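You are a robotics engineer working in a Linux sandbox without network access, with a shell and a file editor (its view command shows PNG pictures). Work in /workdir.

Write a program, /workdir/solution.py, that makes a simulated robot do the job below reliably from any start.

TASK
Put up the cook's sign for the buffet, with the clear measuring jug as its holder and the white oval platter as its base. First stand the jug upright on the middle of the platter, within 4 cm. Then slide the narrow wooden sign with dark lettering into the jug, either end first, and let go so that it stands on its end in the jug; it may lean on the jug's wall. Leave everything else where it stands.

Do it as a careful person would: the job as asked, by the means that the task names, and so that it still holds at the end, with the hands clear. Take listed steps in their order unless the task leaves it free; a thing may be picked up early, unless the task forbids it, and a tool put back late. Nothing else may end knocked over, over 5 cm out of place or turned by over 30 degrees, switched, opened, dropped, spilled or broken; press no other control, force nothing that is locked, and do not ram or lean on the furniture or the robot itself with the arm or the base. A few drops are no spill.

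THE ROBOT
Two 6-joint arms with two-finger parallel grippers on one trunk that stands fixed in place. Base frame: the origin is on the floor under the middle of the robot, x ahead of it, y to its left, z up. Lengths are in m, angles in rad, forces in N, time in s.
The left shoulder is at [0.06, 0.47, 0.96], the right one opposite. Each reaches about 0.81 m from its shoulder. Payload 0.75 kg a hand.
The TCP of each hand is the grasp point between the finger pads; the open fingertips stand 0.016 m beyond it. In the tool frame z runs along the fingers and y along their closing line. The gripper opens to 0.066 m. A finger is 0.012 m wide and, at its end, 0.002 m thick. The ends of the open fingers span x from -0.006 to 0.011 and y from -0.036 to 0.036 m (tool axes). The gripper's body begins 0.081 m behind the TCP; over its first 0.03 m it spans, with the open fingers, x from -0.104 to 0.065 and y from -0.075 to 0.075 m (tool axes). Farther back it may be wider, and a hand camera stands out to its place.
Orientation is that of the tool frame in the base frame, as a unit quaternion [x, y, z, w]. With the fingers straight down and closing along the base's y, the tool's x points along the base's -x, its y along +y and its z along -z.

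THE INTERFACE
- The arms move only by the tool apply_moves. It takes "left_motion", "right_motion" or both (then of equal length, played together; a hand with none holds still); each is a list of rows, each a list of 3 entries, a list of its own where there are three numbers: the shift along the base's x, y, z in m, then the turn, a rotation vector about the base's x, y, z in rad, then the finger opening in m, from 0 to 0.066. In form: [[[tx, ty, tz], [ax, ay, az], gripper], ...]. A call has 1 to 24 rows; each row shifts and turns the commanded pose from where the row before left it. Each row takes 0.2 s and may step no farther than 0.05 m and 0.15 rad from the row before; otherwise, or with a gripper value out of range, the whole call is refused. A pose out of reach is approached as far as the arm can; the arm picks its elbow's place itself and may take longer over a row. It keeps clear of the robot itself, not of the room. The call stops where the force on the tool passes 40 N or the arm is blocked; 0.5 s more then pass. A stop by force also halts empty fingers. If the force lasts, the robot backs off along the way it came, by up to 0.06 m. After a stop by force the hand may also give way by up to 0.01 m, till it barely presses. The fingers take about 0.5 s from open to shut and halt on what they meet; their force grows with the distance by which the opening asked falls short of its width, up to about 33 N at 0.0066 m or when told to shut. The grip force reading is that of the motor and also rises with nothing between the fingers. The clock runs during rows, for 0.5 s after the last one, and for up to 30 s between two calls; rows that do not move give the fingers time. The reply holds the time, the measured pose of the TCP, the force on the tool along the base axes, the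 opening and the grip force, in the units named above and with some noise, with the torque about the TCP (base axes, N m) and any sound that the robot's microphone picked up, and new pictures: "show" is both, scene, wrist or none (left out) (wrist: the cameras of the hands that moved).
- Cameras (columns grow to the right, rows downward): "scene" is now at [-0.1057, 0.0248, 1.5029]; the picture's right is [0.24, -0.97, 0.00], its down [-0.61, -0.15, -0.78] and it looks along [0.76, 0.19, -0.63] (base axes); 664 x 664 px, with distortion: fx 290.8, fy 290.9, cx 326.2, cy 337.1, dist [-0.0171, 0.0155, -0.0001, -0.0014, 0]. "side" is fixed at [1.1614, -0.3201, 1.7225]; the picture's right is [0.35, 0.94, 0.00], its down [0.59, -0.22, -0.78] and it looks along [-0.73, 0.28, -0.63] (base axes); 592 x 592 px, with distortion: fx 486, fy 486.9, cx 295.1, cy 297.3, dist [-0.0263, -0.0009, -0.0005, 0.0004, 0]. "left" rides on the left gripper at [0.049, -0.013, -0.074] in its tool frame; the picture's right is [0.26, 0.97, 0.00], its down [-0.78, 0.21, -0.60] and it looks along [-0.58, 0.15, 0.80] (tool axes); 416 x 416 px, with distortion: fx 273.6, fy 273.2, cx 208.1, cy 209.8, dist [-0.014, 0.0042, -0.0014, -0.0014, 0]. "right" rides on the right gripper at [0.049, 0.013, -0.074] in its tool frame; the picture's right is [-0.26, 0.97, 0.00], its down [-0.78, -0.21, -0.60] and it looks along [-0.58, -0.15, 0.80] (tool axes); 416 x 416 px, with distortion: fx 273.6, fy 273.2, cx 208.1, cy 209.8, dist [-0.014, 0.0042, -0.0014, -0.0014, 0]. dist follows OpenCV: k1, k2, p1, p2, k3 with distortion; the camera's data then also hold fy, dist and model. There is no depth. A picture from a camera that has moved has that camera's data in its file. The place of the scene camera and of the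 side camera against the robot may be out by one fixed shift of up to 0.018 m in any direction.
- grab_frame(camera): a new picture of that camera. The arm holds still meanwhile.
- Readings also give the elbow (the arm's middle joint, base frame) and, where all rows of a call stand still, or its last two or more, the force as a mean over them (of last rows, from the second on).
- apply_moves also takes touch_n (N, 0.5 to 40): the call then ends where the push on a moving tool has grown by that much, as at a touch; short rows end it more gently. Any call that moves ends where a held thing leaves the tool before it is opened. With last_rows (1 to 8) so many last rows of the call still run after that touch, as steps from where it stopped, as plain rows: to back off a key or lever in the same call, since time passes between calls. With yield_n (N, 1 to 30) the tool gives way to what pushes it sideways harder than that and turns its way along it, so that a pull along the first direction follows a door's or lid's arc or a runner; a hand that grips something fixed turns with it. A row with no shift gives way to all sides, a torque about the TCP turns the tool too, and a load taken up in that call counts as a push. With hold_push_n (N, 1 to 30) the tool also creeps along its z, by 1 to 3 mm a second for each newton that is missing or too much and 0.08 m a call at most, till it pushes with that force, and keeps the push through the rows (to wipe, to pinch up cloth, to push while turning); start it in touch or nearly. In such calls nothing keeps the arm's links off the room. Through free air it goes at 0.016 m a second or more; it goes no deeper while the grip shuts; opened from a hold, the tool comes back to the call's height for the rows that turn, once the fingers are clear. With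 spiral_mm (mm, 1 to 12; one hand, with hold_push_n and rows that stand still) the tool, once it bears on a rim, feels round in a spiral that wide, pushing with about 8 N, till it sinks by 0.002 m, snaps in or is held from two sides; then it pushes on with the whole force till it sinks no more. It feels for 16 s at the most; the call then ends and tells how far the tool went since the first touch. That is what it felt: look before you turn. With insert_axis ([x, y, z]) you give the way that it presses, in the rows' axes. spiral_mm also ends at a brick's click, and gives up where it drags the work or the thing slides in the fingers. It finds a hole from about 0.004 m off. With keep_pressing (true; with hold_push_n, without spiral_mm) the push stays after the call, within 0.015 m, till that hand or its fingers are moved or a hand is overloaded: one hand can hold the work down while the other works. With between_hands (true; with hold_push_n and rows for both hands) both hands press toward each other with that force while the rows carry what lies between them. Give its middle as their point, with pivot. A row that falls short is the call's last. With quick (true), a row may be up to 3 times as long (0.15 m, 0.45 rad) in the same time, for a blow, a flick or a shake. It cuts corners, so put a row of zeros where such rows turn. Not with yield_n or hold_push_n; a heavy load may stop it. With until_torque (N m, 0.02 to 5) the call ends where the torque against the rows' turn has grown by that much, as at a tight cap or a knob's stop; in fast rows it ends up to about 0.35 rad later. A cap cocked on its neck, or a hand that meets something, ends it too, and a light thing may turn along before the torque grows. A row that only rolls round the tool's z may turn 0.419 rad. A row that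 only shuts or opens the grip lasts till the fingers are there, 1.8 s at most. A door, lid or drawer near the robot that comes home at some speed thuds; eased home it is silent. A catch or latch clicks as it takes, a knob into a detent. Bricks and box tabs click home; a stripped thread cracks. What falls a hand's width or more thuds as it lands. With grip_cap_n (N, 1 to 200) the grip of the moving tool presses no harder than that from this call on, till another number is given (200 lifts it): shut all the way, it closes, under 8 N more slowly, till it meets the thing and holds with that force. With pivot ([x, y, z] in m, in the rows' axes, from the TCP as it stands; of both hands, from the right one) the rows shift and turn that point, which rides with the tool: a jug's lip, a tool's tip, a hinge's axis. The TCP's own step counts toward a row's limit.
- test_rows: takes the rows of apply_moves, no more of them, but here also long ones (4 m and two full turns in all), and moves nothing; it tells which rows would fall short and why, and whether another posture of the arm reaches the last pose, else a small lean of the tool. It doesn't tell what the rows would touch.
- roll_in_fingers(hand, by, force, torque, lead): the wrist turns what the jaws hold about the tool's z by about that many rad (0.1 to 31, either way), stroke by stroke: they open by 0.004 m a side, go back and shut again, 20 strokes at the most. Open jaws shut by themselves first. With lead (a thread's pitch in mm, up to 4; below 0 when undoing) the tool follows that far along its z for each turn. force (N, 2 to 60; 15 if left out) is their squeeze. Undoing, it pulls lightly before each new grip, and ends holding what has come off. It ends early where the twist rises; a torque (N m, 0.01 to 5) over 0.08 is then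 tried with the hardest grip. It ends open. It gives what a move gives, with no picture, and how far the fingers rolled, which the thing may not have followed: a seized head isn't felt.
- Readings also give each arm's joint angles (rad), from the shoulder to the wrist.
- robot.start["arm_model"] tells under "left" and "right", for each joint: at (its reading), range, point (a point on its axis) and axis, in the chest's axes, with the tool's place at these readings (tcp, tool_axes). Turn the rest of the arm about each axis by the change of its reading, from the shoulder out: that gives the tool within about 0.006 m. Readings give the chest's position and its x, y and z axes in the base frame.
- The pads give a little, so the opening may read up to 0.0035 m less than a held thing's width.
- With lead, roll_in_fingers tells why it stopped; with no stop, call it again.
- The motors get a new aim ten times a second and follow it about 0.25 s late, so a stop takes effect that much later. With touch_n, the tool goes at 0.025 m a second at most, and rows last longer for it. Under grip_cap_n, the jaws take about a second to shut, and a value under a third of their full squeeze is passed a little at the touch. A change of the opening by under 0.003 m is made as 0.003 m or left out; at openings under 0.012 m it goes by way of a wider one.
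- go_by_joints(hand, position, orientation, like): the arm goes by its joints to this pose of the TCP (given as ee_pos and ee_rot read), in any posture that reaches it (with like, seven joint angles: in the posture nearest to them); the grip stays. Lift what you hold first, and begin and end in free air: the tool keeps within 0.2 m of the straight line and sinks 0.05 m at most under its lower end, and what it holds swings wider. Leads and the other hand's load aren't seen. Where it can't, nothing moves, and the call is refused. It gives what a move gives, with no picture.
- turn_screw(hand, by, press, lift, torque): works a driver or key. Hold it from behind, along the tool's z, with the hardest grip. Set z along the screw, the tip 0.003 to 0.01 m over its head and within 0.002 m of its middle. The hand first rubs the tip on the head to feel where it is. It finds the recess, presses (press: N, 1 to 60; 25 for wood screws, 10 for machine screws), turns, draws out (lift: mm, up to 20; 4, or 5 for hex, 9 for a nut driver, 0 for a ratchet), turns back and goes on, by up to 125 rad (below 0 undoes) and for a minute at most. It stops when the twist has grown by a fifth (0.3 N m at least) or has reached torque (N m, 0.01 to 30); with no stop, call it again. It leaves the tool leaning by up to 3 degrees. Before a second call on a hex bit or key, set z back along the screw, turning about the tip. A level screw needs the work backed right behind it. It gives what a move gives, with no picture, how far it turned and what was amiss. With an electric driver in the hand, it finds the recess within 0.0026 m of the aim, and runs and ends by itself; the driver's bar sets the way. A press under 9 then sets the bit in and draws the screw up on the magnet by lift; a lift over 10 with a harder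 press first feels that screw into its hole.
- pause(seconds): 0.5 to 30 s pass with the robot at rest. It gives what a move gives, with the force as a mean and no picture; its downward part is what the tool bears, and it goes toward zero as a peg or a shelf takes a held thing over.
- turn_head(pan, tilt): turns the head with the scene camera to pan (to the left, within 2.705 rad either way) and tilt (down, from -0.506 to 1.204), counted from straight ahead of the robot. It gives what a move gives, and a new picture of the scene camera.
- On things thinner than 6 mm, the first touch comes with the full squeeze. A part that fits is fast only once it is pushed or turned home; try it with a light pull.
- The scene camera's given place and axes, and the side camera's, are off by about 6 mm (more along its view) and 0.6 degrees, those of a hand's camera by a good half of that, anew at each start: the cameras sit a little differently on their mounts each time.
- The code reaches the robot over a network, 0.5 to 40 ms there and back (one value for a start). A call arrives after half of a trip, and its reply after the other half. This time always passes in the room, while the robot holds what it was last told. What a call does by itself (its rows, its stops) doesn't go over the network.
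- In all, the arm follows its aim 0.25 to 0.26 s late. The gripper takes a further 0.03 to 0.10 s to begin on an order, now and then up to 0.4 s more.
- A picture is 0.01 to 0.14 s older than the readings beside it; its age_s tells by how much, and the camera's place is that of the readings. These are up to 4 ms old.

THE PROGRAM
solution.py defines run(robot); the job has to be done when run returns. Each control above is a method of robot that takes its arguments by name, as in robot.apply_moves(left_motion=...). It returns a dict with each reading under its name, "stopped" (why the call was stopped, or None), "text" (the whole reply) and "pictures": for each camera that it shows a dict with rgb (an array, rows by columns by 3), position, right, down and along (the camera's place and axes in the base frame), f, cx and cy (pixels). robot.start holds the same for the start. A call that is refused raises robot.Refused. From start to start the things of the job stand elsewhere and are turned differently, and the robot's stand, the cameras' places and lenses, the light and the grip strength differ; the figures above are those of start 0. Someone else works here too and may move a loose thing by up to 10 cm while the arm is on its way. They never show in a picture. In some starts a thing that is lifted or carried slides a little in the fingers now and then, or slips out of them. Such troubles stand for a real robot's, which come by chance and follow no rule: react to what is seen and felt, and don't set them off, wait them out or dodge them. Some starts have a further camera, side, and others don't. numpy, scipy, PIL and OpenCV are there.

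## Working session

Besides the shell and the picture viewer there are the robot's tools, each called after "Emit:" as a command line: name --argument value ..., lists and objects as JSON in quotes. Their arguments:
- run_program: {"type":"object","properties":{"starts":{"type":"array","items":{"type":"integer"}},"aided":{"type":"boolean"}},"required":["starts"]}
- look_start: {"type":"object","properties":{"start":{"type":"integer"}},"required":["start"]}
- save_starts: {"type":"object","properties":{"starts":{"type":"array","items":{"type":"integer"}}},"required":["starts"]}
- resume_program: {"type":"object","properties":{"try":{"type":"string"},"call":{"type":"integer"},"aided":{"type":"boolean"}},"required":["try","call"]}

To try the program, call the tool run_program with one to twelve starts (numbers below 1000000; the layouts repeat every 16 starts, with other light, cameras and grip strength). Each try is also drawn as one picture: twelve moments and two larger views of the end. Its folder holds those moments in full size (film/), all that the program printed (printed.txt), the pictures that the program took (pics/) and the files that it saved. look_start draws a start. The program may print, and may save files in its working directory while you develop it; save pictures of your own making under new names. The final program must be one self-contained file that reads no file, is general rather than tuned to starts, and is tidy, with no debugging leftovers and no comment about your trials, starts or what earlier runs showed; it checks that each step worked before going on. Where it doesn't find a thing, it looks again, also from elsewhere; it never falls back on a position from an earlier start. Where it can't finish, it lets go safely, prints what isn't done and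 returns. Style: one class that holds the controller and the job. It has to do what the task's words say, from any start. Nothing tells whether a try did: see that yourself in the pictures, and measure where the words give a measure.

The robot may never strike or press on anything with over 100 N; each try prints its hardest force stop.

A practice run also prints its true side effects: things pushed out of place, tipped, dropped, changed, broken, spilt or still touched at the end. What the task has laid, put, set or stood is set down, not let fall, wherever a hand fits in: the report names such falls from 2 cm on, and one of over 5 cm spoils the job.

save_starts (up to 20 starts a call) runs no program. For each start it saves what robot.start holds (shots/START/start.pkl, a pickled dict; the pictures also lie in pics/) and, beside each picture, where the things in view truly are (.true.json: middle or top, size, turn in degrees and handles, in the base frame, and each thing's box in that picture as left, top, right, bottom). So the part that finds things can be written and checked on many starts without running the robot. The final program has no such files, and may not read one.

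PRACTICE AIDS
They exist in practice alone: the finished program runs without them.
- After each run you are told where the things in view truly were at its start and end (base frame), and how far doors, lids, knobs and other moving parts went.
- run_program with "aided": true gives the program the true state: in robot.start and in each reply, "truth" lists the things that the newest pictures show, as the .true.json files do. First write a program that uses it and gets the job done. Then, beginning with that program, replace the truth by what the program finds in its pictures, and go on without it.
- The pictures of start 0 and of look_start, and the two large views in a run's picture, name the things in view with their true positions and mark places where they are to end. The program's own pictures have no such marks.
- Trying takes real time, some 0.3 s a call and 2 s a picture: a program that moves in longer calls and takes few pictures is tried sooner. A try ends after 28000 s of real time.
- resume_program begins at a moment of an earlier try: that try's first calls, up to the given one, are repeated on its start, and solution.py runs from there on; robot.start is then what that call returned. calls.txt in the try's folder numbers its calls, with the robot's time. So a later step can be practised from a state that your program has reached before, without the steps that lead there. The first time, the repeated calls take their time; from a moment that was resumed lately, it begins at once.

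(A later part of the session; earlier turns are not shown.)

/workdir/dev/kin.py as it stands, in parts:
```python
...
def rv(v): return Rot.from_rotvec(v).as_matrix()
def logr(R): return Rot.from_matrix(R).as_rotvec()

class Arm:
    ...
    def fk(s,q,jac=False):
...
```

View /tmp/a.png

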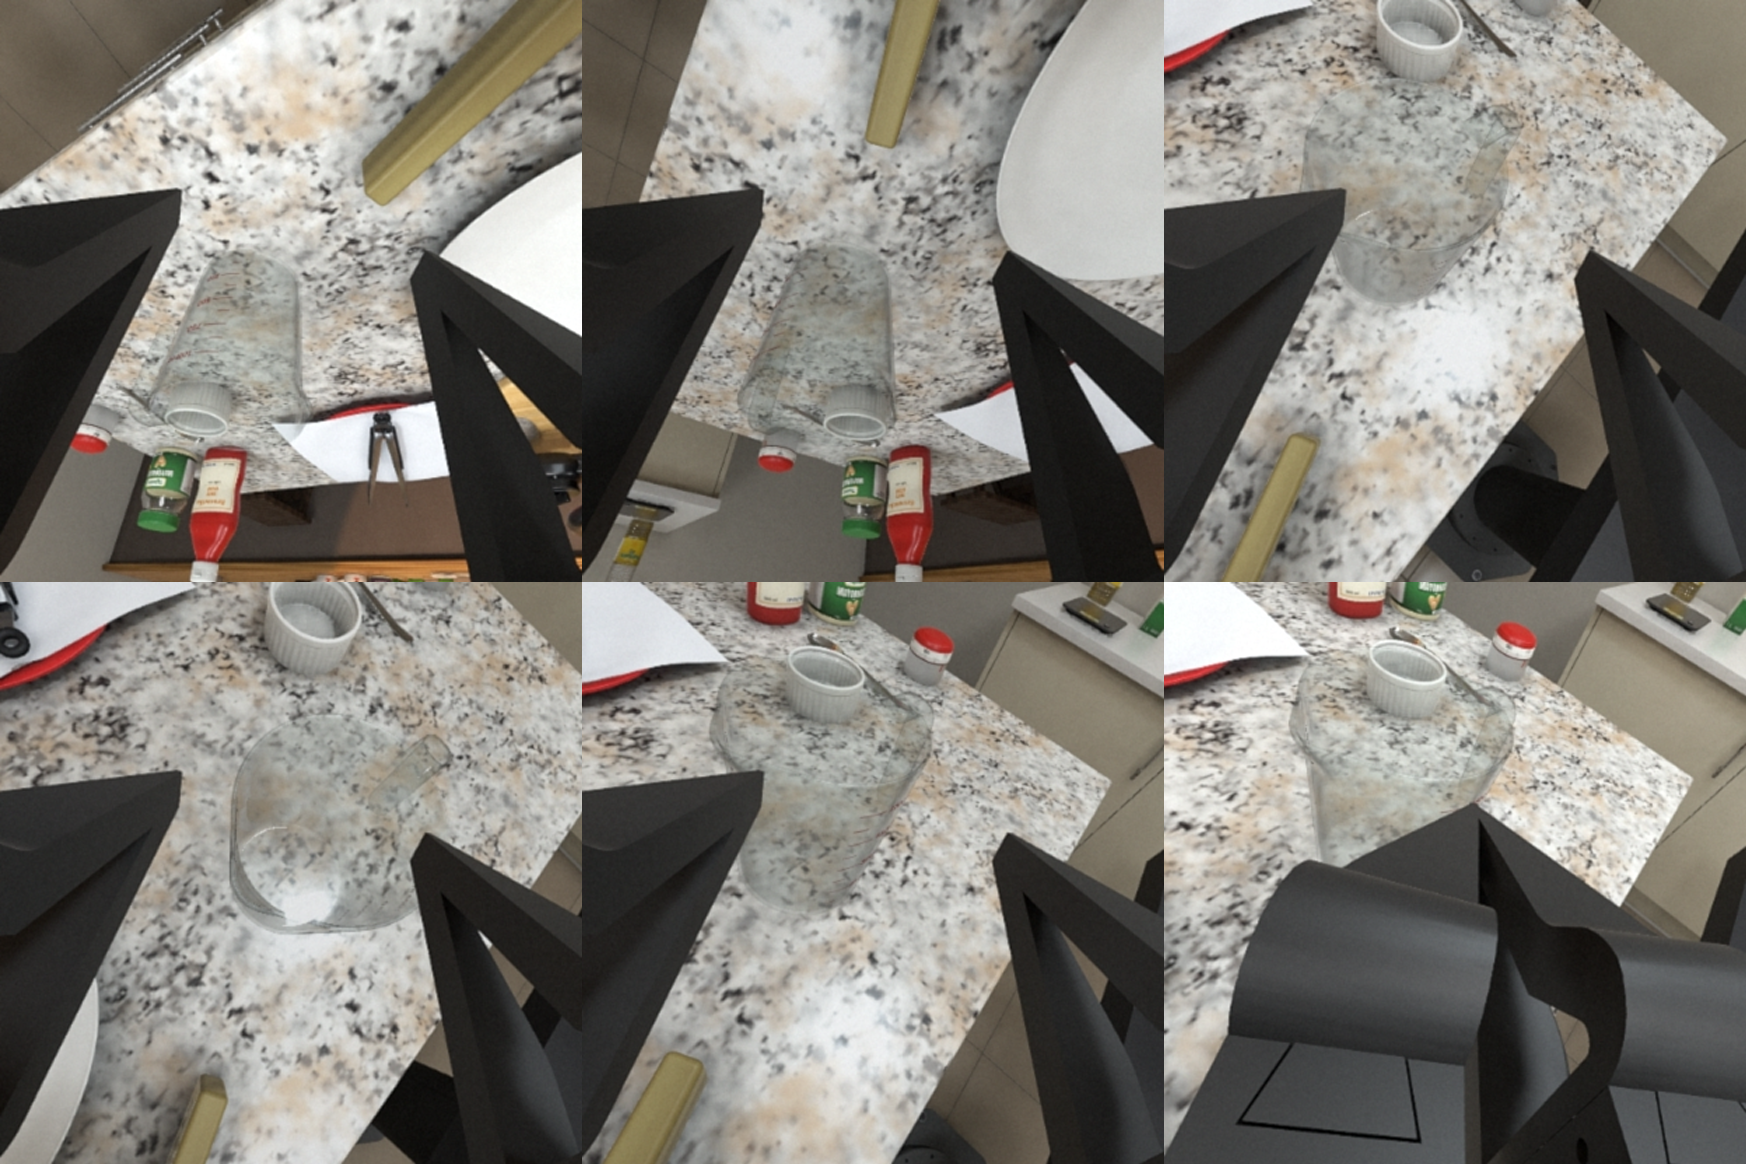

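View /workdir/runs/002_start0/film.png

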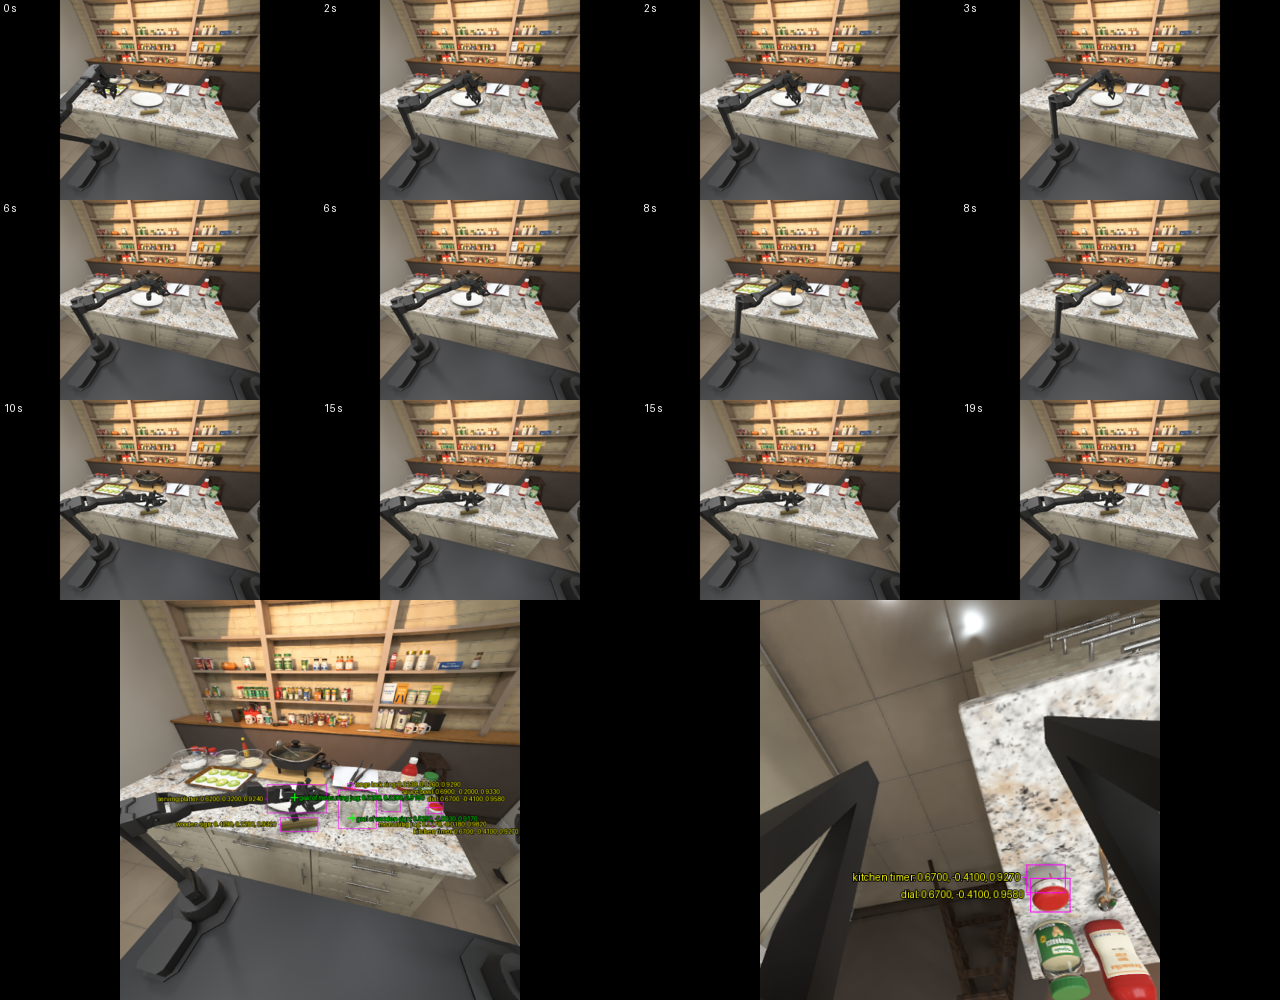

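```bash
cd /workdir/dev; cat > vis.py <<'E'
import numpy as np, cv2
from scipy.optimize import least_squares
from kin import *
TOP=0.91
class View:
    def __init__(s,pic):
        s.rgb=pic['rgb']; s.p=np.array(pic['position'],float)
        s.R=Rot.from_matrix(np.array([pic['right'],pic['down'],pic['along']]).T).as_matrix()
        s.p0,s.R0=s.p.copy(),s.R.copy()
        s.K=np.array([[pic['f'],0,pic['cx']],[0,pic.get('fy',pic['f']),pic['cy']],[0,0,1.]]); s.d=np.array(pic.get('dist',np.zeros(5)),float)
        s.h,s.w=s.rgb.shape[:2]
        s.free=np.ones((s.h,s.w),np.uint8)
    def project(s,P,p=None,R=None):
        c=(P-(s.p if p is None else p))@(s.R if R is None else R)
        z=np.maximum(c[...,2],1e-3); x=np.clip(c[...,0]/z,-2,2); y=np.clip(c[...,1]/z,-2,2)
        k1,k2,p1,p2,k3=s.d; r=x*x+y*y; g=1+r*(k1+r*(k2+r*k3))
        return np.stack([(x*g+2*p1*x*y+p2*(r+2*x*x))*s.K[0,0]+s.K[0,2],(y*g+p1*(r+2*y*y)+2*p2*x*y)*s.K[1,1]+s.K[1,2]],-1)
    def rays(s,uv):
        n=cv2.undistortPoints(np.asarray(uv,float).reshape(-1,1,2),s.K,s.d).reshape(-1,2)
        return np.c_[n,np.ones(len(n))]@s.R.T
    def ground(s,uv,z=TOP):
        r=s.rays(uv); return s.p+r*((z-s.p[2])/np.minimum(r[:,2],-1e-3))[:,None]
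    def sample(s,img,P,border=0):
        m=s.project(P).astype(np.float32)
        return cv2.remap(img,m[...,0],m[...,1],cv2.INTER_LINEAR,borderValue=border)

def grid(x0,x1,y0,y1,res,z=TOP):
    # rows: x descending, cols: y descending (as seen from the robot)
    X,Y=np.meshgrid(np.arange(x1,x0,-res),np.arange(y1,y0,-res),indexing='ij')
    return np.dstack([X,Y,np.full(X.shape,z)])
def nblur(img,m,sig):
    return cv2.GaussianBlur(img*m,(0,0),sig)/np.maximum(cv2.GaussianBlur(m,(0,0),sig),1e-3)
def texture(v,G,res,fine=0.003):
    g=cv2.cvtColor(v.rgb,cv2.COLOR_RGB2GRAY).astype(np.float32)
    dark=(cv2.medianBlur(v.rgb.max(2),9)<95).astype(np.uint8)
    ok=1-cv2.dilate(cv2.morphologyEx(dark,cv2.MORPH_OPEN,np.ones((7,7),np.uint8)),np.ones((7,7),np.uint8))
    m=(v.sample(ok.astype(np.float32),G)>0.99).astype(np.float32)
    px=(v.p[2]-TOP)/v.K[0,0]
    if px<res: g=cv2.GaussianBlur(g,(0,0),0.4*res/px)
    o=np.log(v.sample(g,G)+20)
    t=(nblur(o,m,fine/res)-nblur(o,m,4*fine/res))*m
    t=t/np.sqrt(nblur(t*t,m,8*fine/res)+0.02**2)
    return t,m
def match(ta,ma,tb,mb,half,search,step):
    out=[]
    H,W=ta.shape
    tbp=cv2.copyMakeBorder(tb,search,search,search,search,cv2.BORDER_CONSTANT)
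    for i in range(half,H-half,step):
        for j in range(half,W-half,step):
            if ma[i-half:i+half+1,j-half:j+half+1].mean()<0.85: continue
            T=ta[i-half:i+half+1,j-half:j+half+1]
            S=tbp[i-half:i+half+1+2*search,j-half:j+half+1+2*search]
            c=cv2.matchTemplate(S,T,cv2.TM_CCORR_NORMED)
            a,b=np.unravel_index(c.argmax(),c.shape)
            if a in (0,2*search) or b in (0,2*search) or c[a,b]<0.45: continue
            da=0.5*(c[a-1,b]-c[a+1,b])/(c[a-1,b]-2*c[a,b]+c[a+1,b]-1e-9); db=0.5*(c[a,b-1]-c[a,b+1])/(c[a,b-1]-2*c[a,b]+c[a,b+1]-1e-9)
            out.append((i,j,a+da-search,b+db-search,c[a,b]))
    return np.array(out).reshape(-1,5)
def register(v,ref,verbose=False):
    res=0.002; G=grid(0.15,0.85,-0.7,0.8,res)
    tb,mb=texture(ref,G,res)
    for it,(half,search) in enumerate([(16,35),(14,8),(12,3)]):
        ta,ma=texture(v,G,res)
        dist=np.linalg.norm(G-v.p,axis=2); ma=ma*((v.p[2]-TOP)/dist>0.4)
        M=match(ta,ma,tb,mb,half,search,10)
        A=G[M[:,0].astype(int),M[:,1].astype(int)]; B=A.copy(); B[:,:2]-=M[:,2:4]*res
        uv=v.project(A)
        Hm,inl=cv2.findHomography(A[:,:2],B[:,:2],cv2.RANSAC,0.003 if it==0 else 0.0015)
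        inl=inl.ravel()>0; uv,B=uv[inl],B[inl]
        rays=v.rays(uv)@v.R
        def f(x):
            R=rv(x[3:])@v.R0; p=v.p0+x[:3]; r=rays@R.T
            P=p+r*((TOP-p[2])/r[:,2])[:,None]
            return np.r_[(P-B)[:,:2].ravel()/0.001,x[:3]/0.02,x[3:]/0.08]
        x=least_squares(f,np.zeros(6),loss='soft_l1').x
        v.p=v.p0+x[:3]; v.R=rv(x[3:])@v.R0
        if verbose: print(it,len(M),inl.sum(),'dp',(x[:3]*1000).round(1),'rot',np.degrees(x[3:]).round(2),'tool',np.degrees(v.R0.T@x[3:]).round(2),'rms',np.sqrt(np.mean(f(x)[:-6]**2)).round(2),'ncc',np.median(M[inl,4]).round(2))
E
cat > t1.py <<'E'
import pickle,time
from vis import *
np.set_printoptions(suppress=True,linewidth=200)
log=pickle.load(open('../runs/002_start0/log.pkl','rb'))
ref=View(log[0][1]['pictures']['scene'])
vs=[View(log[0][1]['pictures'][c]) for c in('left','right')]+[View(r['pictures']['left']) for t,r in log[1:] if 'left' in r['pictures']]
for v in vs:
    t=time.time(); register(v,ref,True); print(time.time()-t)
G=grid(0.25,0.85,-0.4,0.4,0.0015)
ims=[v.sample(v.rgb,G)[...,::-1] for v in [ref]+vs[2:7]]
cv2.imwrite('/tmp/a.png',np.vstack([np.hstack(ims[:3]),np.hstack(ims[3:6])]))
pickle.dump((ref,vs),open('/tmp/vs.pkl','wb'))
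E
python3 t1.py
```

```text
0 455 292 dp [-10.2  -6.1 -11.5] rot [-1.32 -0.23  0.85] tool [ 0.12 -0.58 -1.48] rms 0.83 ncc 0.91
1 402 249 dp [-10.4  -5.1 -11.3] rot [-1.51 -0.26  0.85] tool [ 0.13 -0.73 -1.59] rms 0.55 ncc 0.95
2 329 255 dp [-10.6  -4.7 -11.3] rot [-1.57 -0.27  0.84] tool [ 0.13 -0.78 -1.62] rms 0.6 ncc 0.97
0.6392550468444824
0 138 91 dp [ 8.7 24.5 -4.6] rot [1.29 2.16 0.13] tool [2.42 0.64 0.3 ] rms 0.63 ncc 0.89
1 114 73 dp [ 8.7 25.7 -5.8] rot [1.11 2.06 0.12] tool [2.27 0.52 0.22] rms 0.38 ncc 0.95
2 101 84 dp [ 9.2 25.  -5.3] rot [1.23 2.17 0.12] tool [2.41 0.59 0.27] rms 0.42 ncc 0.95
0.47667670249938965
0 331 243 dp [-10.8   6.6  -7.8] rot [-1.8   0.83  1.11] tool [-0.25 -0.56 -2.19] rms 0.94 ncc 0.79
1 291 202 dp [-10.5   6.6  -7.9] rot [-1.83  0.86  1.12] tool [-0.24 -0.58 -2.23] rms 0.54 ncc 0.86
2 266 192 dp [-10.6   6.5  -8. ] rot [-1.83  0.86  1.13] tool [-0.25 -0.57 -2.23] rms 0.52 ncc 0.89
0.5311994552612305
0 338 251 dp [-15.6   5.3 -11.5] rot [-1.78  0.4   1.3 ] tool [-1.25 -0.04 -1.86] rms 0.91 ncc 0.76
1 267 206 dp [-16.1   5.3 -11.4] rot [-1.75  0.35  1.33] tool [-1.26  0.02 -1.83] rms 0.61 ncc 0.81
2 260 208 dp [-15.8   5.4 -11.6] rot [-1.78  0.36  1.3 ] tool [-1.28 -0.02 -1.83] rms 0.59 ncc 0.84
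0.5230944156646729
0 476 427 dp [-8.7 14.8 -9.2] rot [-1.75  0.71  1.44] tool [ 1.13  1.25 -1.67] rms 0.83 ncc 0.87
1 474 389 dp [-8.4 14.9 -9.4] rot [-1.78  0.76  1.45] tool [ 1.12  1.3  -1.71] rms 0.6 ncc 0.93
2 455 388 dp [-8.3 15.2 -9.4] rot [-1.8   0.77  1.45] tool [ 1.12  1.32 -1.71] rms 0.59 ncc 0.95
0.6425144672393799
0 394 355 dp [-12.8  16.2  -8.8] rot [-1.65  0.52  1.46] tool [ 1.14  1.19 -1.55] rms 0.84 ncc 0.89
1 384 334 dp [-12.8  16.6  -9.2] rot [-1.71  0.54  1.48] tool [ 1.18  1.24 -1.58] rms 0.65 ncc 0.94
2 390 343 dp [-12.8  16.6  -9.2] rot [-1.71  0.54  1.49] tool [ 1.18  1.24 -1.59] rms 0.66 ncc 0.95
0.5895774364471436
0 434 366 dp [-6.4 12.6 -7.2] rot [-1.63  0.74  1.61] tool [ 1.22  0.5  -2.02] rms 0.86 ncc 0.83
1 378 311 dp [-6.5 12.7 -8. ] rot [-1.72  0.69  1.62] tool [ 1.32  0.53 -2.01] rms 0.54 ncc 0.91
2 369 315 dp [-6.4 12.8 -8. ] rot [-1.72  0.69  1.6 ] tool [ 1.32  0.54 -2.  ] rms 0.55 ncc 0.92
0.5691781044006348
0 371 295 dp [-6.7 11.8 -7.3] rot [-1.62  0.82  1.69] tool [ 1.18  0.52 -2.12] rms 0.84 ncc 0.82
1 317 234 dp [-5.9 11.8 -8.3] rot [-1.72  0.82  1.63] tool [ 1.24  0.62 -2.09] rms 0.42 ncc 0.9
2 305 236 dp [-6.6 11.9 -8.1] rot [-1.7   0.77  1.67] tool [ 1.27  0.55 -2.09] rms 0.49 ncc 0.92
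0.5598862171173096
```

View /tmp/a.png

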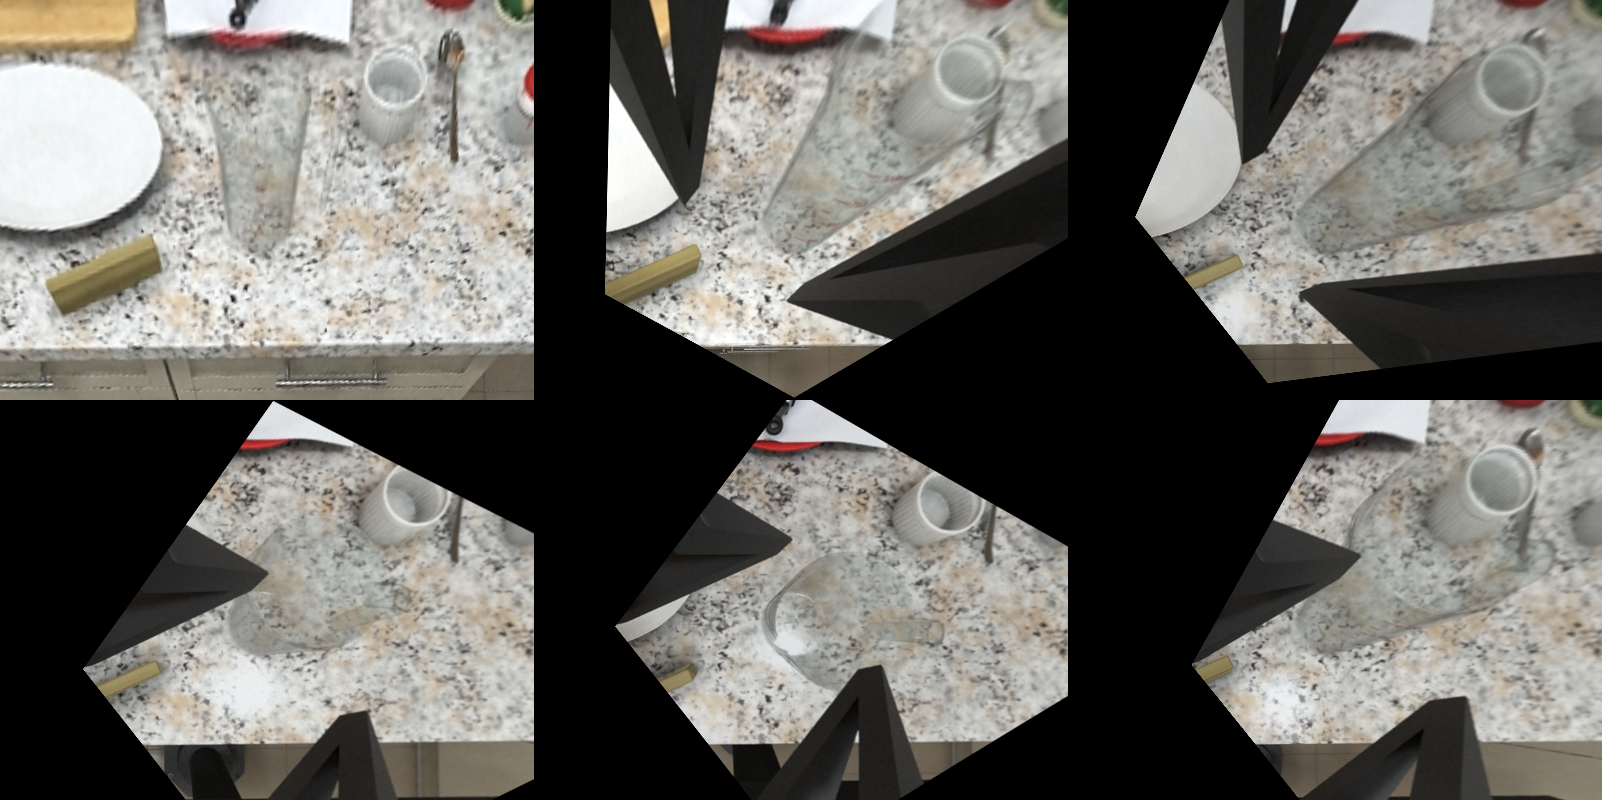

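```bash
cd /workdir/dev; cat > t2.py <<'E'
import pickle
from vis import *
ref,vs=pickle.load(open('/tmp/vs.pkl','rb'))
res=0.001
G=grid(0.33,0.75,-0.25,0.2,res)
def o(v,sx,sy):
    im=v.sample(v.rgb.astype(np.float32),G)
    return np.log(cv2.GaussianBlur(im,(0,0),sigmaX=sy,sigmaY=sx)+5)
def show(d): 
    d=d-np.median(d[abs(d.mean(2))<0.5],axis=0)
    return np.clip(128+d*400,0,255).astype(np.uint8)[...,::-1]
R=o(ref,0.8,0.8)
ims=[show(o(vs[5],3.2,2.0)-R),show(o(vs[4],3.0,1.8)-R),show(o(vs[2],3,1.8)-R),show(o(vs[5],1.5,1.5)-o(vs[4],1.3,1.3)),show(o(vs[5],1.5,1.5)-o(vs[2],1.3,1.3)),show(o(vs[3],1.5,1.5)-o(vs[2],1.5,1.5))]
cv2.imwrite('/tmp/a.png',np.vstack([np.hstack(ims[:3]),np.hstack(ims[3:6])]))
E
python3 t2.py
```

```text
(no output)
```

View /tmp/a.png

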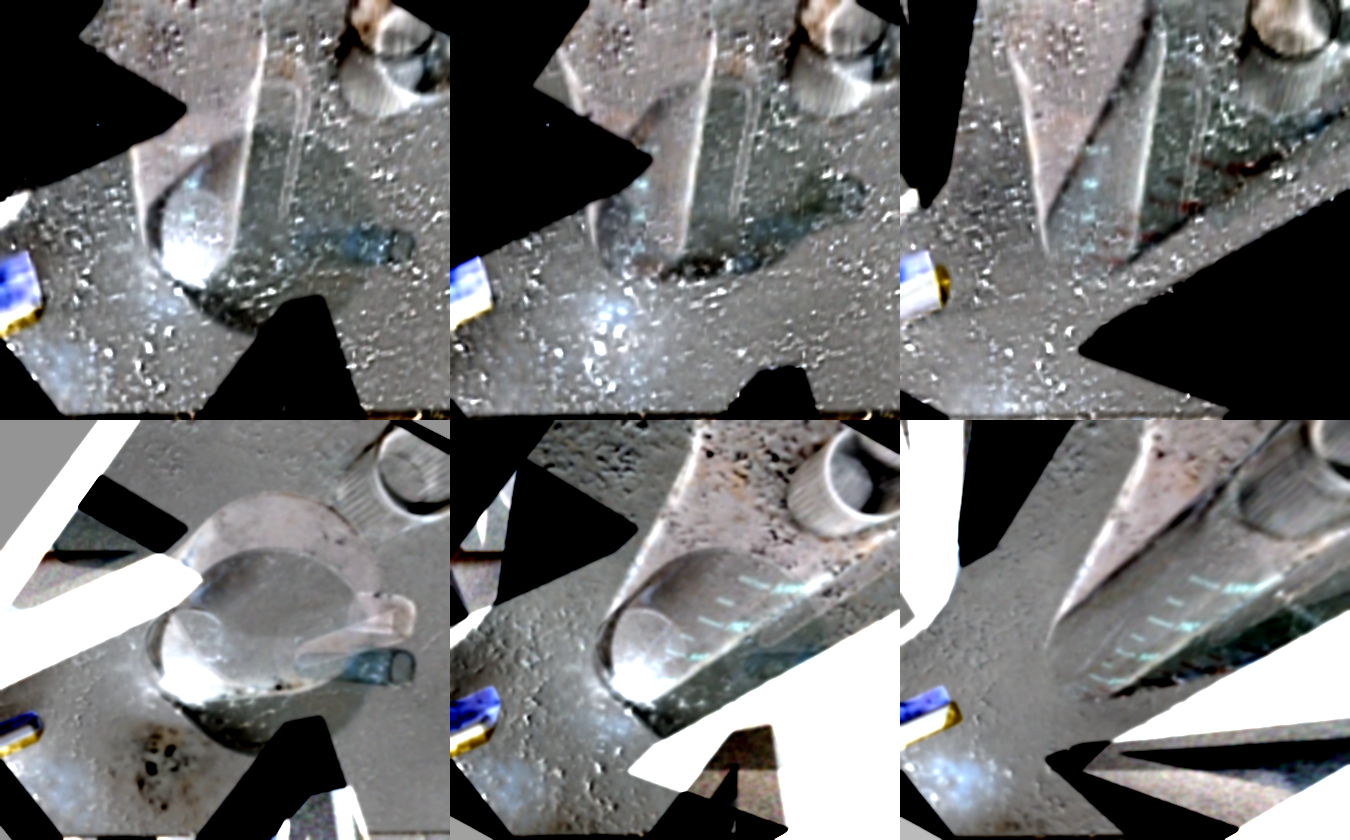

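```bash
cd /workdir/dev; cat > t3.py <<'E'
import pickle
from vis import *
tiles=[]
for i,cam,hand in [(0,'side','left'),(3,'side','right'),(7,'side','left'),(2,'side','right'),(13,'side','left'),(14,'side','left')]:
    s=pickle.load(open(f'../shots/{i}/start.pkl','rb')); v=View(s['pictures'][cam])
    p=np.array(s[hand+'_ee_pos']); c=v.project(p+[0,0,0.08])
    im=cv2.getRectSubPix(v.rgb,(170,170),tuple(c)); im=(255*(im/255.)**0.6).astype(np.uint8)
    tiles.append(cv2.resize(im[...,::-1],(420,420),interpolation=cv2.INTER_CUBIC))
cv2.imwrite('/tmp/a.png',np.vstack([np.hstack(tiles[:3]),np.hstack(tiles[3:6])]))
E
python3 t3.py
```

```text
(no output)
```

View /tmp/a.png

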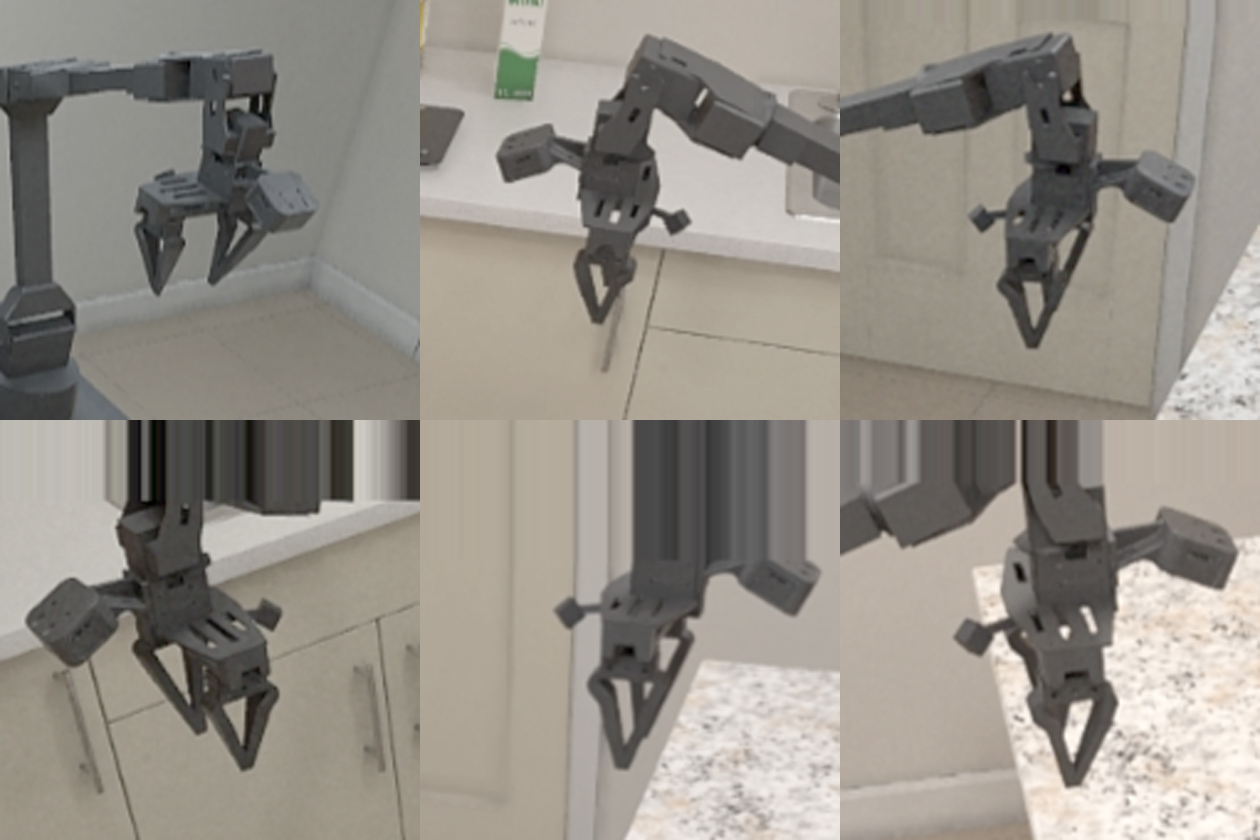

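```bash
cd /workdir/dev; python3 - <<'E'
import re
s=open('vis.py').read()
s=s.replace("        if verbose: print(it","        v.ties=(rays,ref.project(B))\n        if verbose: print(it")
s+='''
def bundle(ref,vs,n=80):
    ties=[]
    for v in vs:
        k=np.linspace(0,len(v.ties[0])-1,n).astype(int); ties.append((v.ties[0][k],v.ties[1][k]))
    def f(x):
        x=x.reshape(-1,6); ps=ref.p0+x[0,:3]; Rs=rv(x[0,3:])@ref.R0
        out=[x[0,:3]/0.012,x[0,3:]/0.008]
        for v,(rays,uv),d in zip(vs,ties,x[1:]):
            R=rv(d[3:])@v.R0; p=v.p0+d[:3]; r=rays@R.T
            P=p+r*((TOP-p[2])/r[:,2])[:,None]
            out+=[(ref.project(P,ps,Rs)-uv).ravel()/0.3,d[:3]/0.008,d[3:]/0.05]
        return np.concatenate(out)
    x0=np.array([np.r_[v.p-v.p0,logr(v.R@v.R0.T)] for v in [ref]+vs]).ravel()
    x=least_squares(f,x0,loss='soft_l1',x_scale=0.01).x.reshape(-1,6)
    for v,d in zip([ref]+vs,x):
        v.p=v.p0+d[:3]; v.R=rv(d[3:])@v.R0
    return x
'''
open('vis.py','w').write(s)
E
cat > t4.py <<'E'
import pickle,time
from vis import *
np.set_printoptions(suppress=True,linewidth=200)
log=pickle.load(open('../runs/002_start0/log.pkl','rb'))
ref=View(log[0][1]['pictures']['scene'])
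vs=[View(log[0][1]['pictures'][c]) for c in('left','right')]+[View(r['pictures']['left']) for t,r in log[1:] if 'left' in r['pictures']]
for v in vs: register(v,ref)
t=time.time(); x=bundle(ref,vs); print(time.time()-t)
print(np.c_[x[:,:3]*1000,np.degrees(x[:,3:])].round(1))
pickle.dump((ref,vs),open('/tmp/vs.pkl','wb'))
# differences in the picture's own frame
def diff(a,b,S=2):
    uv=np.dstack(np.meshgrid(np.arange(416*S)/S,np.arange(416*S)/S)); P=a.ground(uv.reshape(-1,2)).reshape(416*S,416*S,3)
    A=a.sample(a.rgb.astype(np.float32),P); B=b.sample(b.rgb.astype(np.float32),P)
    d=np.log(cv2.GaussianBlur(A,(0,0),1.2)+5)-np.log(cv2.GaussianBlur(B,(0,0),1.2)+5)
    d=d-np.median(d[abs(d.mean(2))<0.5],axis=0)
    return np.clip(128+d*400,0,255).astype(np.uint8)[...,::-1].copy()
c=np.array([0.529,-0.003,0]); a=np.linspace(0,2*np.pi,60)
ims=[]
for A,B in [(5,4),(2,3)]:
    im=diff(vs[A],vs[B])
    for r,z in [(0.058,1.055),(0.042,0.91)]:
        for u in vs[A].project(c+np.c_[r*np.cos(a),r*np.sin(a),0*a+z]): cv2.circle(im,tuple((u*2).astype(int)),1,(0,0,255),-1)
    for u in vs[A].project(np.array([[0.517,-0.097,0.99]])): cv2.circle(im,tuple((u*2).astype(int)),2,(0,0,255),-1)
    ims.append(im)
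cv2.imwrite('/tmp/a.png',np.hstack([ims[0][120:560,260:760],ims[1][300:740,100:600]]))
E
python3 t4.py
```

```text
0.19913148880004883
[[ -8.3 -11.5  11.2   0.3  -0.4  -0.7]
 [ -1.3  -8.1  -2.1  -1.   -0.4   0.3]
 [  3.8   6.3  -0.3   1.    1.7  -0.9]
 [ -3.6  -3.    0.7  -1.5   0.8   0.5]
 [ -4.9  -2.4  -1.7  -1.4   0.4   0.5]
 [  2.3   2.6   1.5  -1.4   0.8   0.5]
 [  0.6   2.4   1.2  -1.3   0.6   0.5]
 [  3.4   2.6   1.4  -1.4   0.7   0.7]
 [  2.6   2.5   1.7  -1.4   0.8   0.8]]
```

View /tmp/a.png

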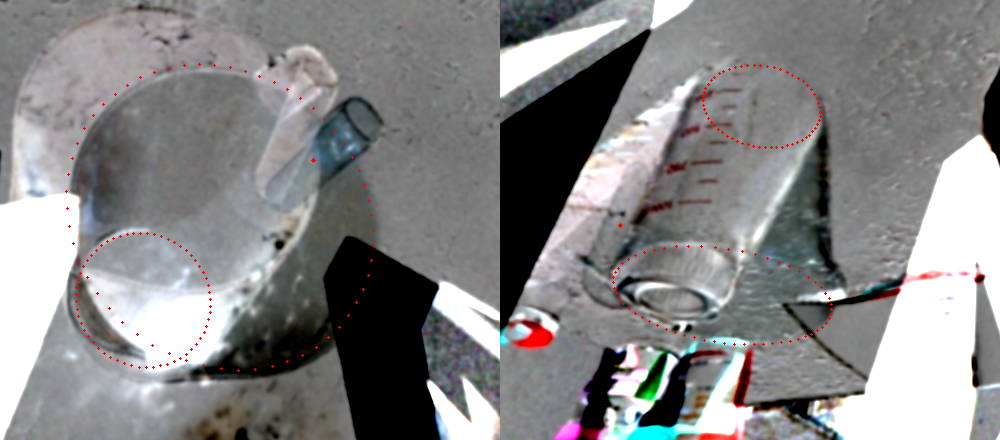

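```bash
cd /workdir; cat > dev/mech.py <<'E'
import numpy as np, pickle
from types import SimpleNamespace as Thing
from scipy.spatial.transform import Rotation
UP=np.array([0,0,1.]); TOP=0.91
def turn(v): return Rotation.from_rotvec(v).as_matrix()
def angle_of(R): return Rotation.from_matrix(R).as_rotvec()
def heading(a): return np.array([np.cos(a),np.sin(a),0.])
def wrap(a): return (a+np.pi)%(2*np.pi)-np.pi
def tool(az,tilt):
    """camera on the side of az; fingers lean by tilt toward az"""
    c,s=np.cos(tilt),np.sin(tilt); u=heading(az)
    return np.column_stack([c*u+s*UP,np.cross(u,UP),s*u-c*UP])

class Job:
    def __init__(s,robot):
        s.robot=robot; s.now=robot.start; s.log=[('start',robot.start)]; s.grip={'left':0.066,'right':0.066}
        s.arms={}
        for hand,m in robot.start['arm_model'].items():
            pt=np.array(m['point'])+robot.start['chest position']; at=m['at']
            up,fore=pt[3]-pt[1],pt[5]-pt[3]
            s.arms[hand]=Thing(shoulder=pt[1],upper=np.linalg.norm(up),fore=np.linalg.norm(fore),
                palm=np.linalg.norm(np.array(m['tcp'])-m['point'][5]),
                rise=np.arctan2(up[2],up[0])+at[1],straight=at[3]-np.arctan2(up[2],up[0])+np.arctan2(fore[2],fore[0]),
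                sense=np.sign(m['axis'][0][2]),range=np.array(m['range']))
    def joints(s,hand,p,R):
        a=s.arms[hand]; w=p-a.palm*R[:,2]-a.shoulder; d=np.linalg.norm(w)
        c=(d*d-a.upper**2-a.fore**2)/(2*a.upper*a.fore)
        if abs(c)>=1: return None
        bend=np.arccos(c); yaw=np.arctan2(w[1],w[0])
        rise=np.arcsin(w[2]/d)+np.arctan2(a.fore*np.sin(bend),a.upper+a.fore*c)
        u=heading(yaw); e=rise-bend
        F=np.column_stack([np.cos(e)*u+np.sin(e)*UP,np.cross(UP,u),np.cos(e)*UP-np.sin(e)*u])
        M=F.T@np.column_stack([R[:,2],R[:,1],-R[:,0]])
        pitch=np.arccos(np.clip(M[0,0],-1,1)); twist=np.arctan2(M[1,0],-M[2,0]); roll=np.arctan2(M[0,1],M[0,2])
        return np.array([a.sense*yaw,a.rise-rise,0,a.straight+bend,a.sense*twist,pitch,a.sense*roll])
    def pose(s,hand):
        return np.array(s.now[hand+'_ee_pos']),Rotation.from_quat(s.now[hand+'_ee_rot']).as_matrix()
    def say(s,tag,hand):
        n=s.now
        print(f"{tag:10s} t={n['time']} p={n[hand+'_ee_pos']} F={n[hand+'_contact_force']} T={n[hand+'_ft_torque']} open={n[hand+'_opening']} g={n[hand+'_grasp_force']} q={np.round(n[hand+'_joint angles'],2).tolist()} stop={n['stopped']}")
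    def truth(s,tag):
        for o in s.now['truth']:
            if o['name'] in('measuring jug','wooden sign'): print('   TRUE',tag,o['name'],o['centre'],o['yaw'],o['tilt'],o['foot_top_z'])
    def snap(s,tag,*cams):
        for c in cams:
            r=s.robot.grab_frame(camera=c); s.log.append((tag,r)); s.now={**s.now,**r}
        s.truth(tag)
    def jump(s,hand,p,R):
        q=s.joints(hand,p,R); print('jump',q.round(2))
        s.now=s.robot.go_by_joints(hand=hand,position=p.tolist(),orientation=Rotation.from_matrix(R).as_quat().tolist(),like=q.tolist()); s.say('jump',hand)
    def glide(s,hand,path,step=0.03,**kw):
        p,R=s.pose(hand); rows=[]
        for p1,R1 in path:
            d,a=p1-p,angle_of(R1@R.T); n=int(max(np.linalg.norm(d)/step,np.linalg.norm(a)/0.12))+1
            rows+=[[(d/n).tolist(),(a/n).tolist(),s.grip[hand]]]*n; p,R=p1,R1
        for k in range(0,len(rows),24):
            s.now=s.robot.apply_moves(**{hand+'_motion':rows[k:k+24]},**kw); s.say('glide',hand)
            if s.now['stopped']: return False
        return True
    def settle(s,hand,p,R,tol=0.0025):
        for _ in range(4):
            p0,R0=s.pose(hand)
            if np.linalg.norm(p-p0)<tol and np.linalg.norm(angle_of(R@R0.T))<0.02: break
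            s.glide(hand,[(p,R)])
    def fingers(s,hand,w,n=4,**kw):
        s.grip[hand]=w
        s.now=s.robot.apply_moves(**{hand+'_motion':[[[0,0,0],[0,0,0],w]]*n},**kw); s.say('fingers',hand)
    def bearing(s,hand,p):
        d=p-s.arms[hand].shoulder; return np.arctan2(d[1],d[0])
    def run(s):
        T={o['name']:o for o in s.now['truth']}; h='left'
        j=T['measuring jug']; yaw=np.radians(j['yaw']); c=np.array(j['centre'])-0.015*heading(yaw); c[2]=TOP
        pl=np.array(T['serving platter']['centre']); pl[2]=TOP+0.009
        b=s.bearing(h,c); tilt=np.radians(TILT)
        best=None
        for phi in (-0.3,-0.5,-0.7):
            for side in (-1,1):
                th=b+phi+side*np.pi/2; sc=min(abs(np.sin(th-yaw)),0.7)+0.1*phi
                if best is None or sc>best[0]: best=(sc,phi,side)
        _,phi,side=best; print('grasp',best)
        def pinch(c,az):
            out=heading(az+side*np.pi/2)
            R=turn(np.cross(UP,out)*0.08)@tool(az,tilt)
            return c+0.055*out+0.006*heading(az)+(0.145-0.018)*UP,R
        p,R=pinch(c,b+phi)
        s.jump(h,p+0.10*UP-0.06*heading(b),R); s.snap('pre',h)
        s.glide(h,[(p+0.05*UP-0.015*heading(b),R)]); s.settle(h,p+0.05*UP-0.015*heading(b),R); s.snap('pre2',h)
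        s.glide(h,[(p,R)],0.015); s.settle(h,p,R); s.snap('at',h)
        s.fingers(h,0.0); s.snap('shut',h,'side')
        s.glide(h,[(p+0.045*UP,R)],0.012); s.settle(h,p+0.045*UP,R,0.005); s.snap('lift',h,'side','scene')
        s.now=s.robot.pause(seconds=2); s.say('pause',h); s.snap('pause','side')
        p2,R2=pinch(pl,s.bearing(h,pl)-0.3)
        s.glide(h,[(p2+0.04*UP,R2)],0.02); s.settle(h,p2+0.03*UP,R2,0.005); s.snap('over',h,'side')
        s.glide(h,[(p2+0.015*UP,R2)],0.01)
        s.glide(h,[(p2-0.015*UP,R2)],0.004,touch_n=5); s.snap('down',h,'side')
        s.fingers(h,0.05); s.snap('open','side')
        p,R=s.pose(h); s.glide(h,[(p+0.04*UP-0.015*heading(b),R),(p+0.12*UP-0.08*heading(s.bearing(h,pl)),R)],0.02); s.fingers(h,0.066); s.snap('placed',h,'side')
        # sign
        T={o['name']:o for o in s.now['truth']}
        j=T['measuring jug']; c=np.array(j['centre'])-0.015*heading(np.radians(j['yaw'])); c[2]=TOP+0.016
        g=T['wooden sign']; az=np.radians(g['yaw']); az=az if np.sin(az)<0 else az+np.pi
        al=np.radians(35); R=tool(az+np.pi,-al); p=np.array(g['centre'])-0.07*heading(az)+0.004*UP
        s.jump(h,p-0.1*R[:,2]+0.12*UP,R); s.snap('s0',h)
        s.glide(h,[(p-0.08*R[:,2],R)]); s.settle(h,p-0.08*R[:,2],R); s.snap('s1',h)
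        s.glide(h,[(p,R)],0.015); s.settle(h,p,R); s.snap('s2',h)
        s.fingers(h,0.0); s.snap('s3',h)
        s.glide(h,[(p+0.05*UP,R)],0.015); s.snap('s4',h,'side')
        b=s.bearing(h,c); az2=b-0.35; be=np.pi/2-al
        a0=az+np.pi; a1=a0+wrap(az2-a0); print('az',a0,a1,b)
        def held(foot,lean):
            return foot+0.155*(np.cos(lean)*UP-np.sin(lean)*heading(az2)),tool(az2,be+lean)
        hub=s.arms[h].shoulder+0.33*heading(b); hub[2]=1.17
        s.glide(h,[(p+0.15*UP,R),(hub,tool(a0,0))]); s.snap('s5',h,'side')
        hub2=hub+0.12*heading(b)+0.06*UP
        s.glide(h,[(hub,tool(a1,0)),(hub2,tool(a1,be))]); s.snap('s6',h,'side')
        P,Q=held(c+0.165*UP,0.25); s.glide(h,[(P-0.08*heading(b)+0.01*UP,Q),(P,Q)]); s.settle(h,P,Q,0.004); s.snap('s7',h,'side','scene')
        s.glide(h,[held(c+0.1*UP,0.12),held(c+0.02*UP,0)],0.02); s.settle(h,*held(c+0.02*UP,0),0.004); s.snap('s8',h,'side')
        s.glide(h,[held(c-0.02*UP,0)],0.004,touch_n=5); s.snap('s9',h,'side')
        s.fingers(h,0.045); s.snap('s10',h,'side')
        p,R=s.pose(h); s.glide(h,[(p-0.08*R[:,2],R)],0.015); s.fingers(h,0.066); s.snap('s11',h,'side','scene')
TILT=55
def run(robot):
    j=Job(robot)
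    try: j.run()
    finally: pickle.dump(j.log,open('log.pkl','wb'))
E
cp dev/mech.py solution.py; python3 - <<'E'
import pickle,sys; sys.path.insert(0,'dev')
from mech import *
import kin
st=pickle.load(open('shots/0/start.pkl','rb'))
j=Job(Thing(start=st))
for h in ('left','right'):
    print(j.arms[h]); print(j.joints(h,*j.pose(h)).round(3), st[h+'_joint angles'])
    a=kin.Arm(st,h); q=np.array([0.4,0.2,1.2,0.5,0.9,2.5]); print(j.joints(h,*a.fk(q)).round(3))
E
```

```text
namespace(shoulder=array([0.0599, 0.47  , 0.9602]), upper=np.float64(0.3058809735828628), fore=np.float64(0.2999736821789538), palm=np.float64(0.19970643454831394), rise=np.float64(1.3747203763584785), straight=np.float64(0.1957793410183063), sense=np.float64(-1.0), range=array([[-3.05433,  3.05433],
       [-1.81514,  1.22173],
       [ 0.     ,  0.     ],
       [ 0.03491,  3.10669],
       [-3.05433,  3.05433],
       [-1.8326 ,  2.19911],
       [-3.05433,  3.05433]]))
[ 0.    -0.336  0.     1.586 -0.     1.9   -0.004] [0.0, -0.335, 0.0, 1.585, 0.0, 1.901, -0.003]
[0.4   0.2   0.    1.2   0.5   0.901 2.501]
namespace(shoulder=array([ 0.0599, -0.47  ,  0.9602]), upper=np.float64(0.305809875576313), fore=np.float64(0.3000378809417237), palm=np.float64(0.19970370552395866), rise=np.float64(1.374893545261394), straight=np.float64(0.19590651470152026), sense=np.float64(1.0), range=array([[-3.05433,  3.05433],
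       [-1.81514,  1.22173],
       [ 0.     ,  0.     ],
       [ 0.03491,  3.10669],
       [-3.05433,  3.05433],
       [-1.8326 ,  2.19911],
       [-3.05433,  3.05433]]))
[ 1.000e-03 -3.360e-01  0.000e+00  1.584e+00 -2.000e-03  1.900e+00
 -2.000e-03] [0.0, -0.337, 0.0, 1.583, -0.002, 1.901, -0.003]
[0.4   0.2   0.    1.2   0.499 0.901 2.501]
```

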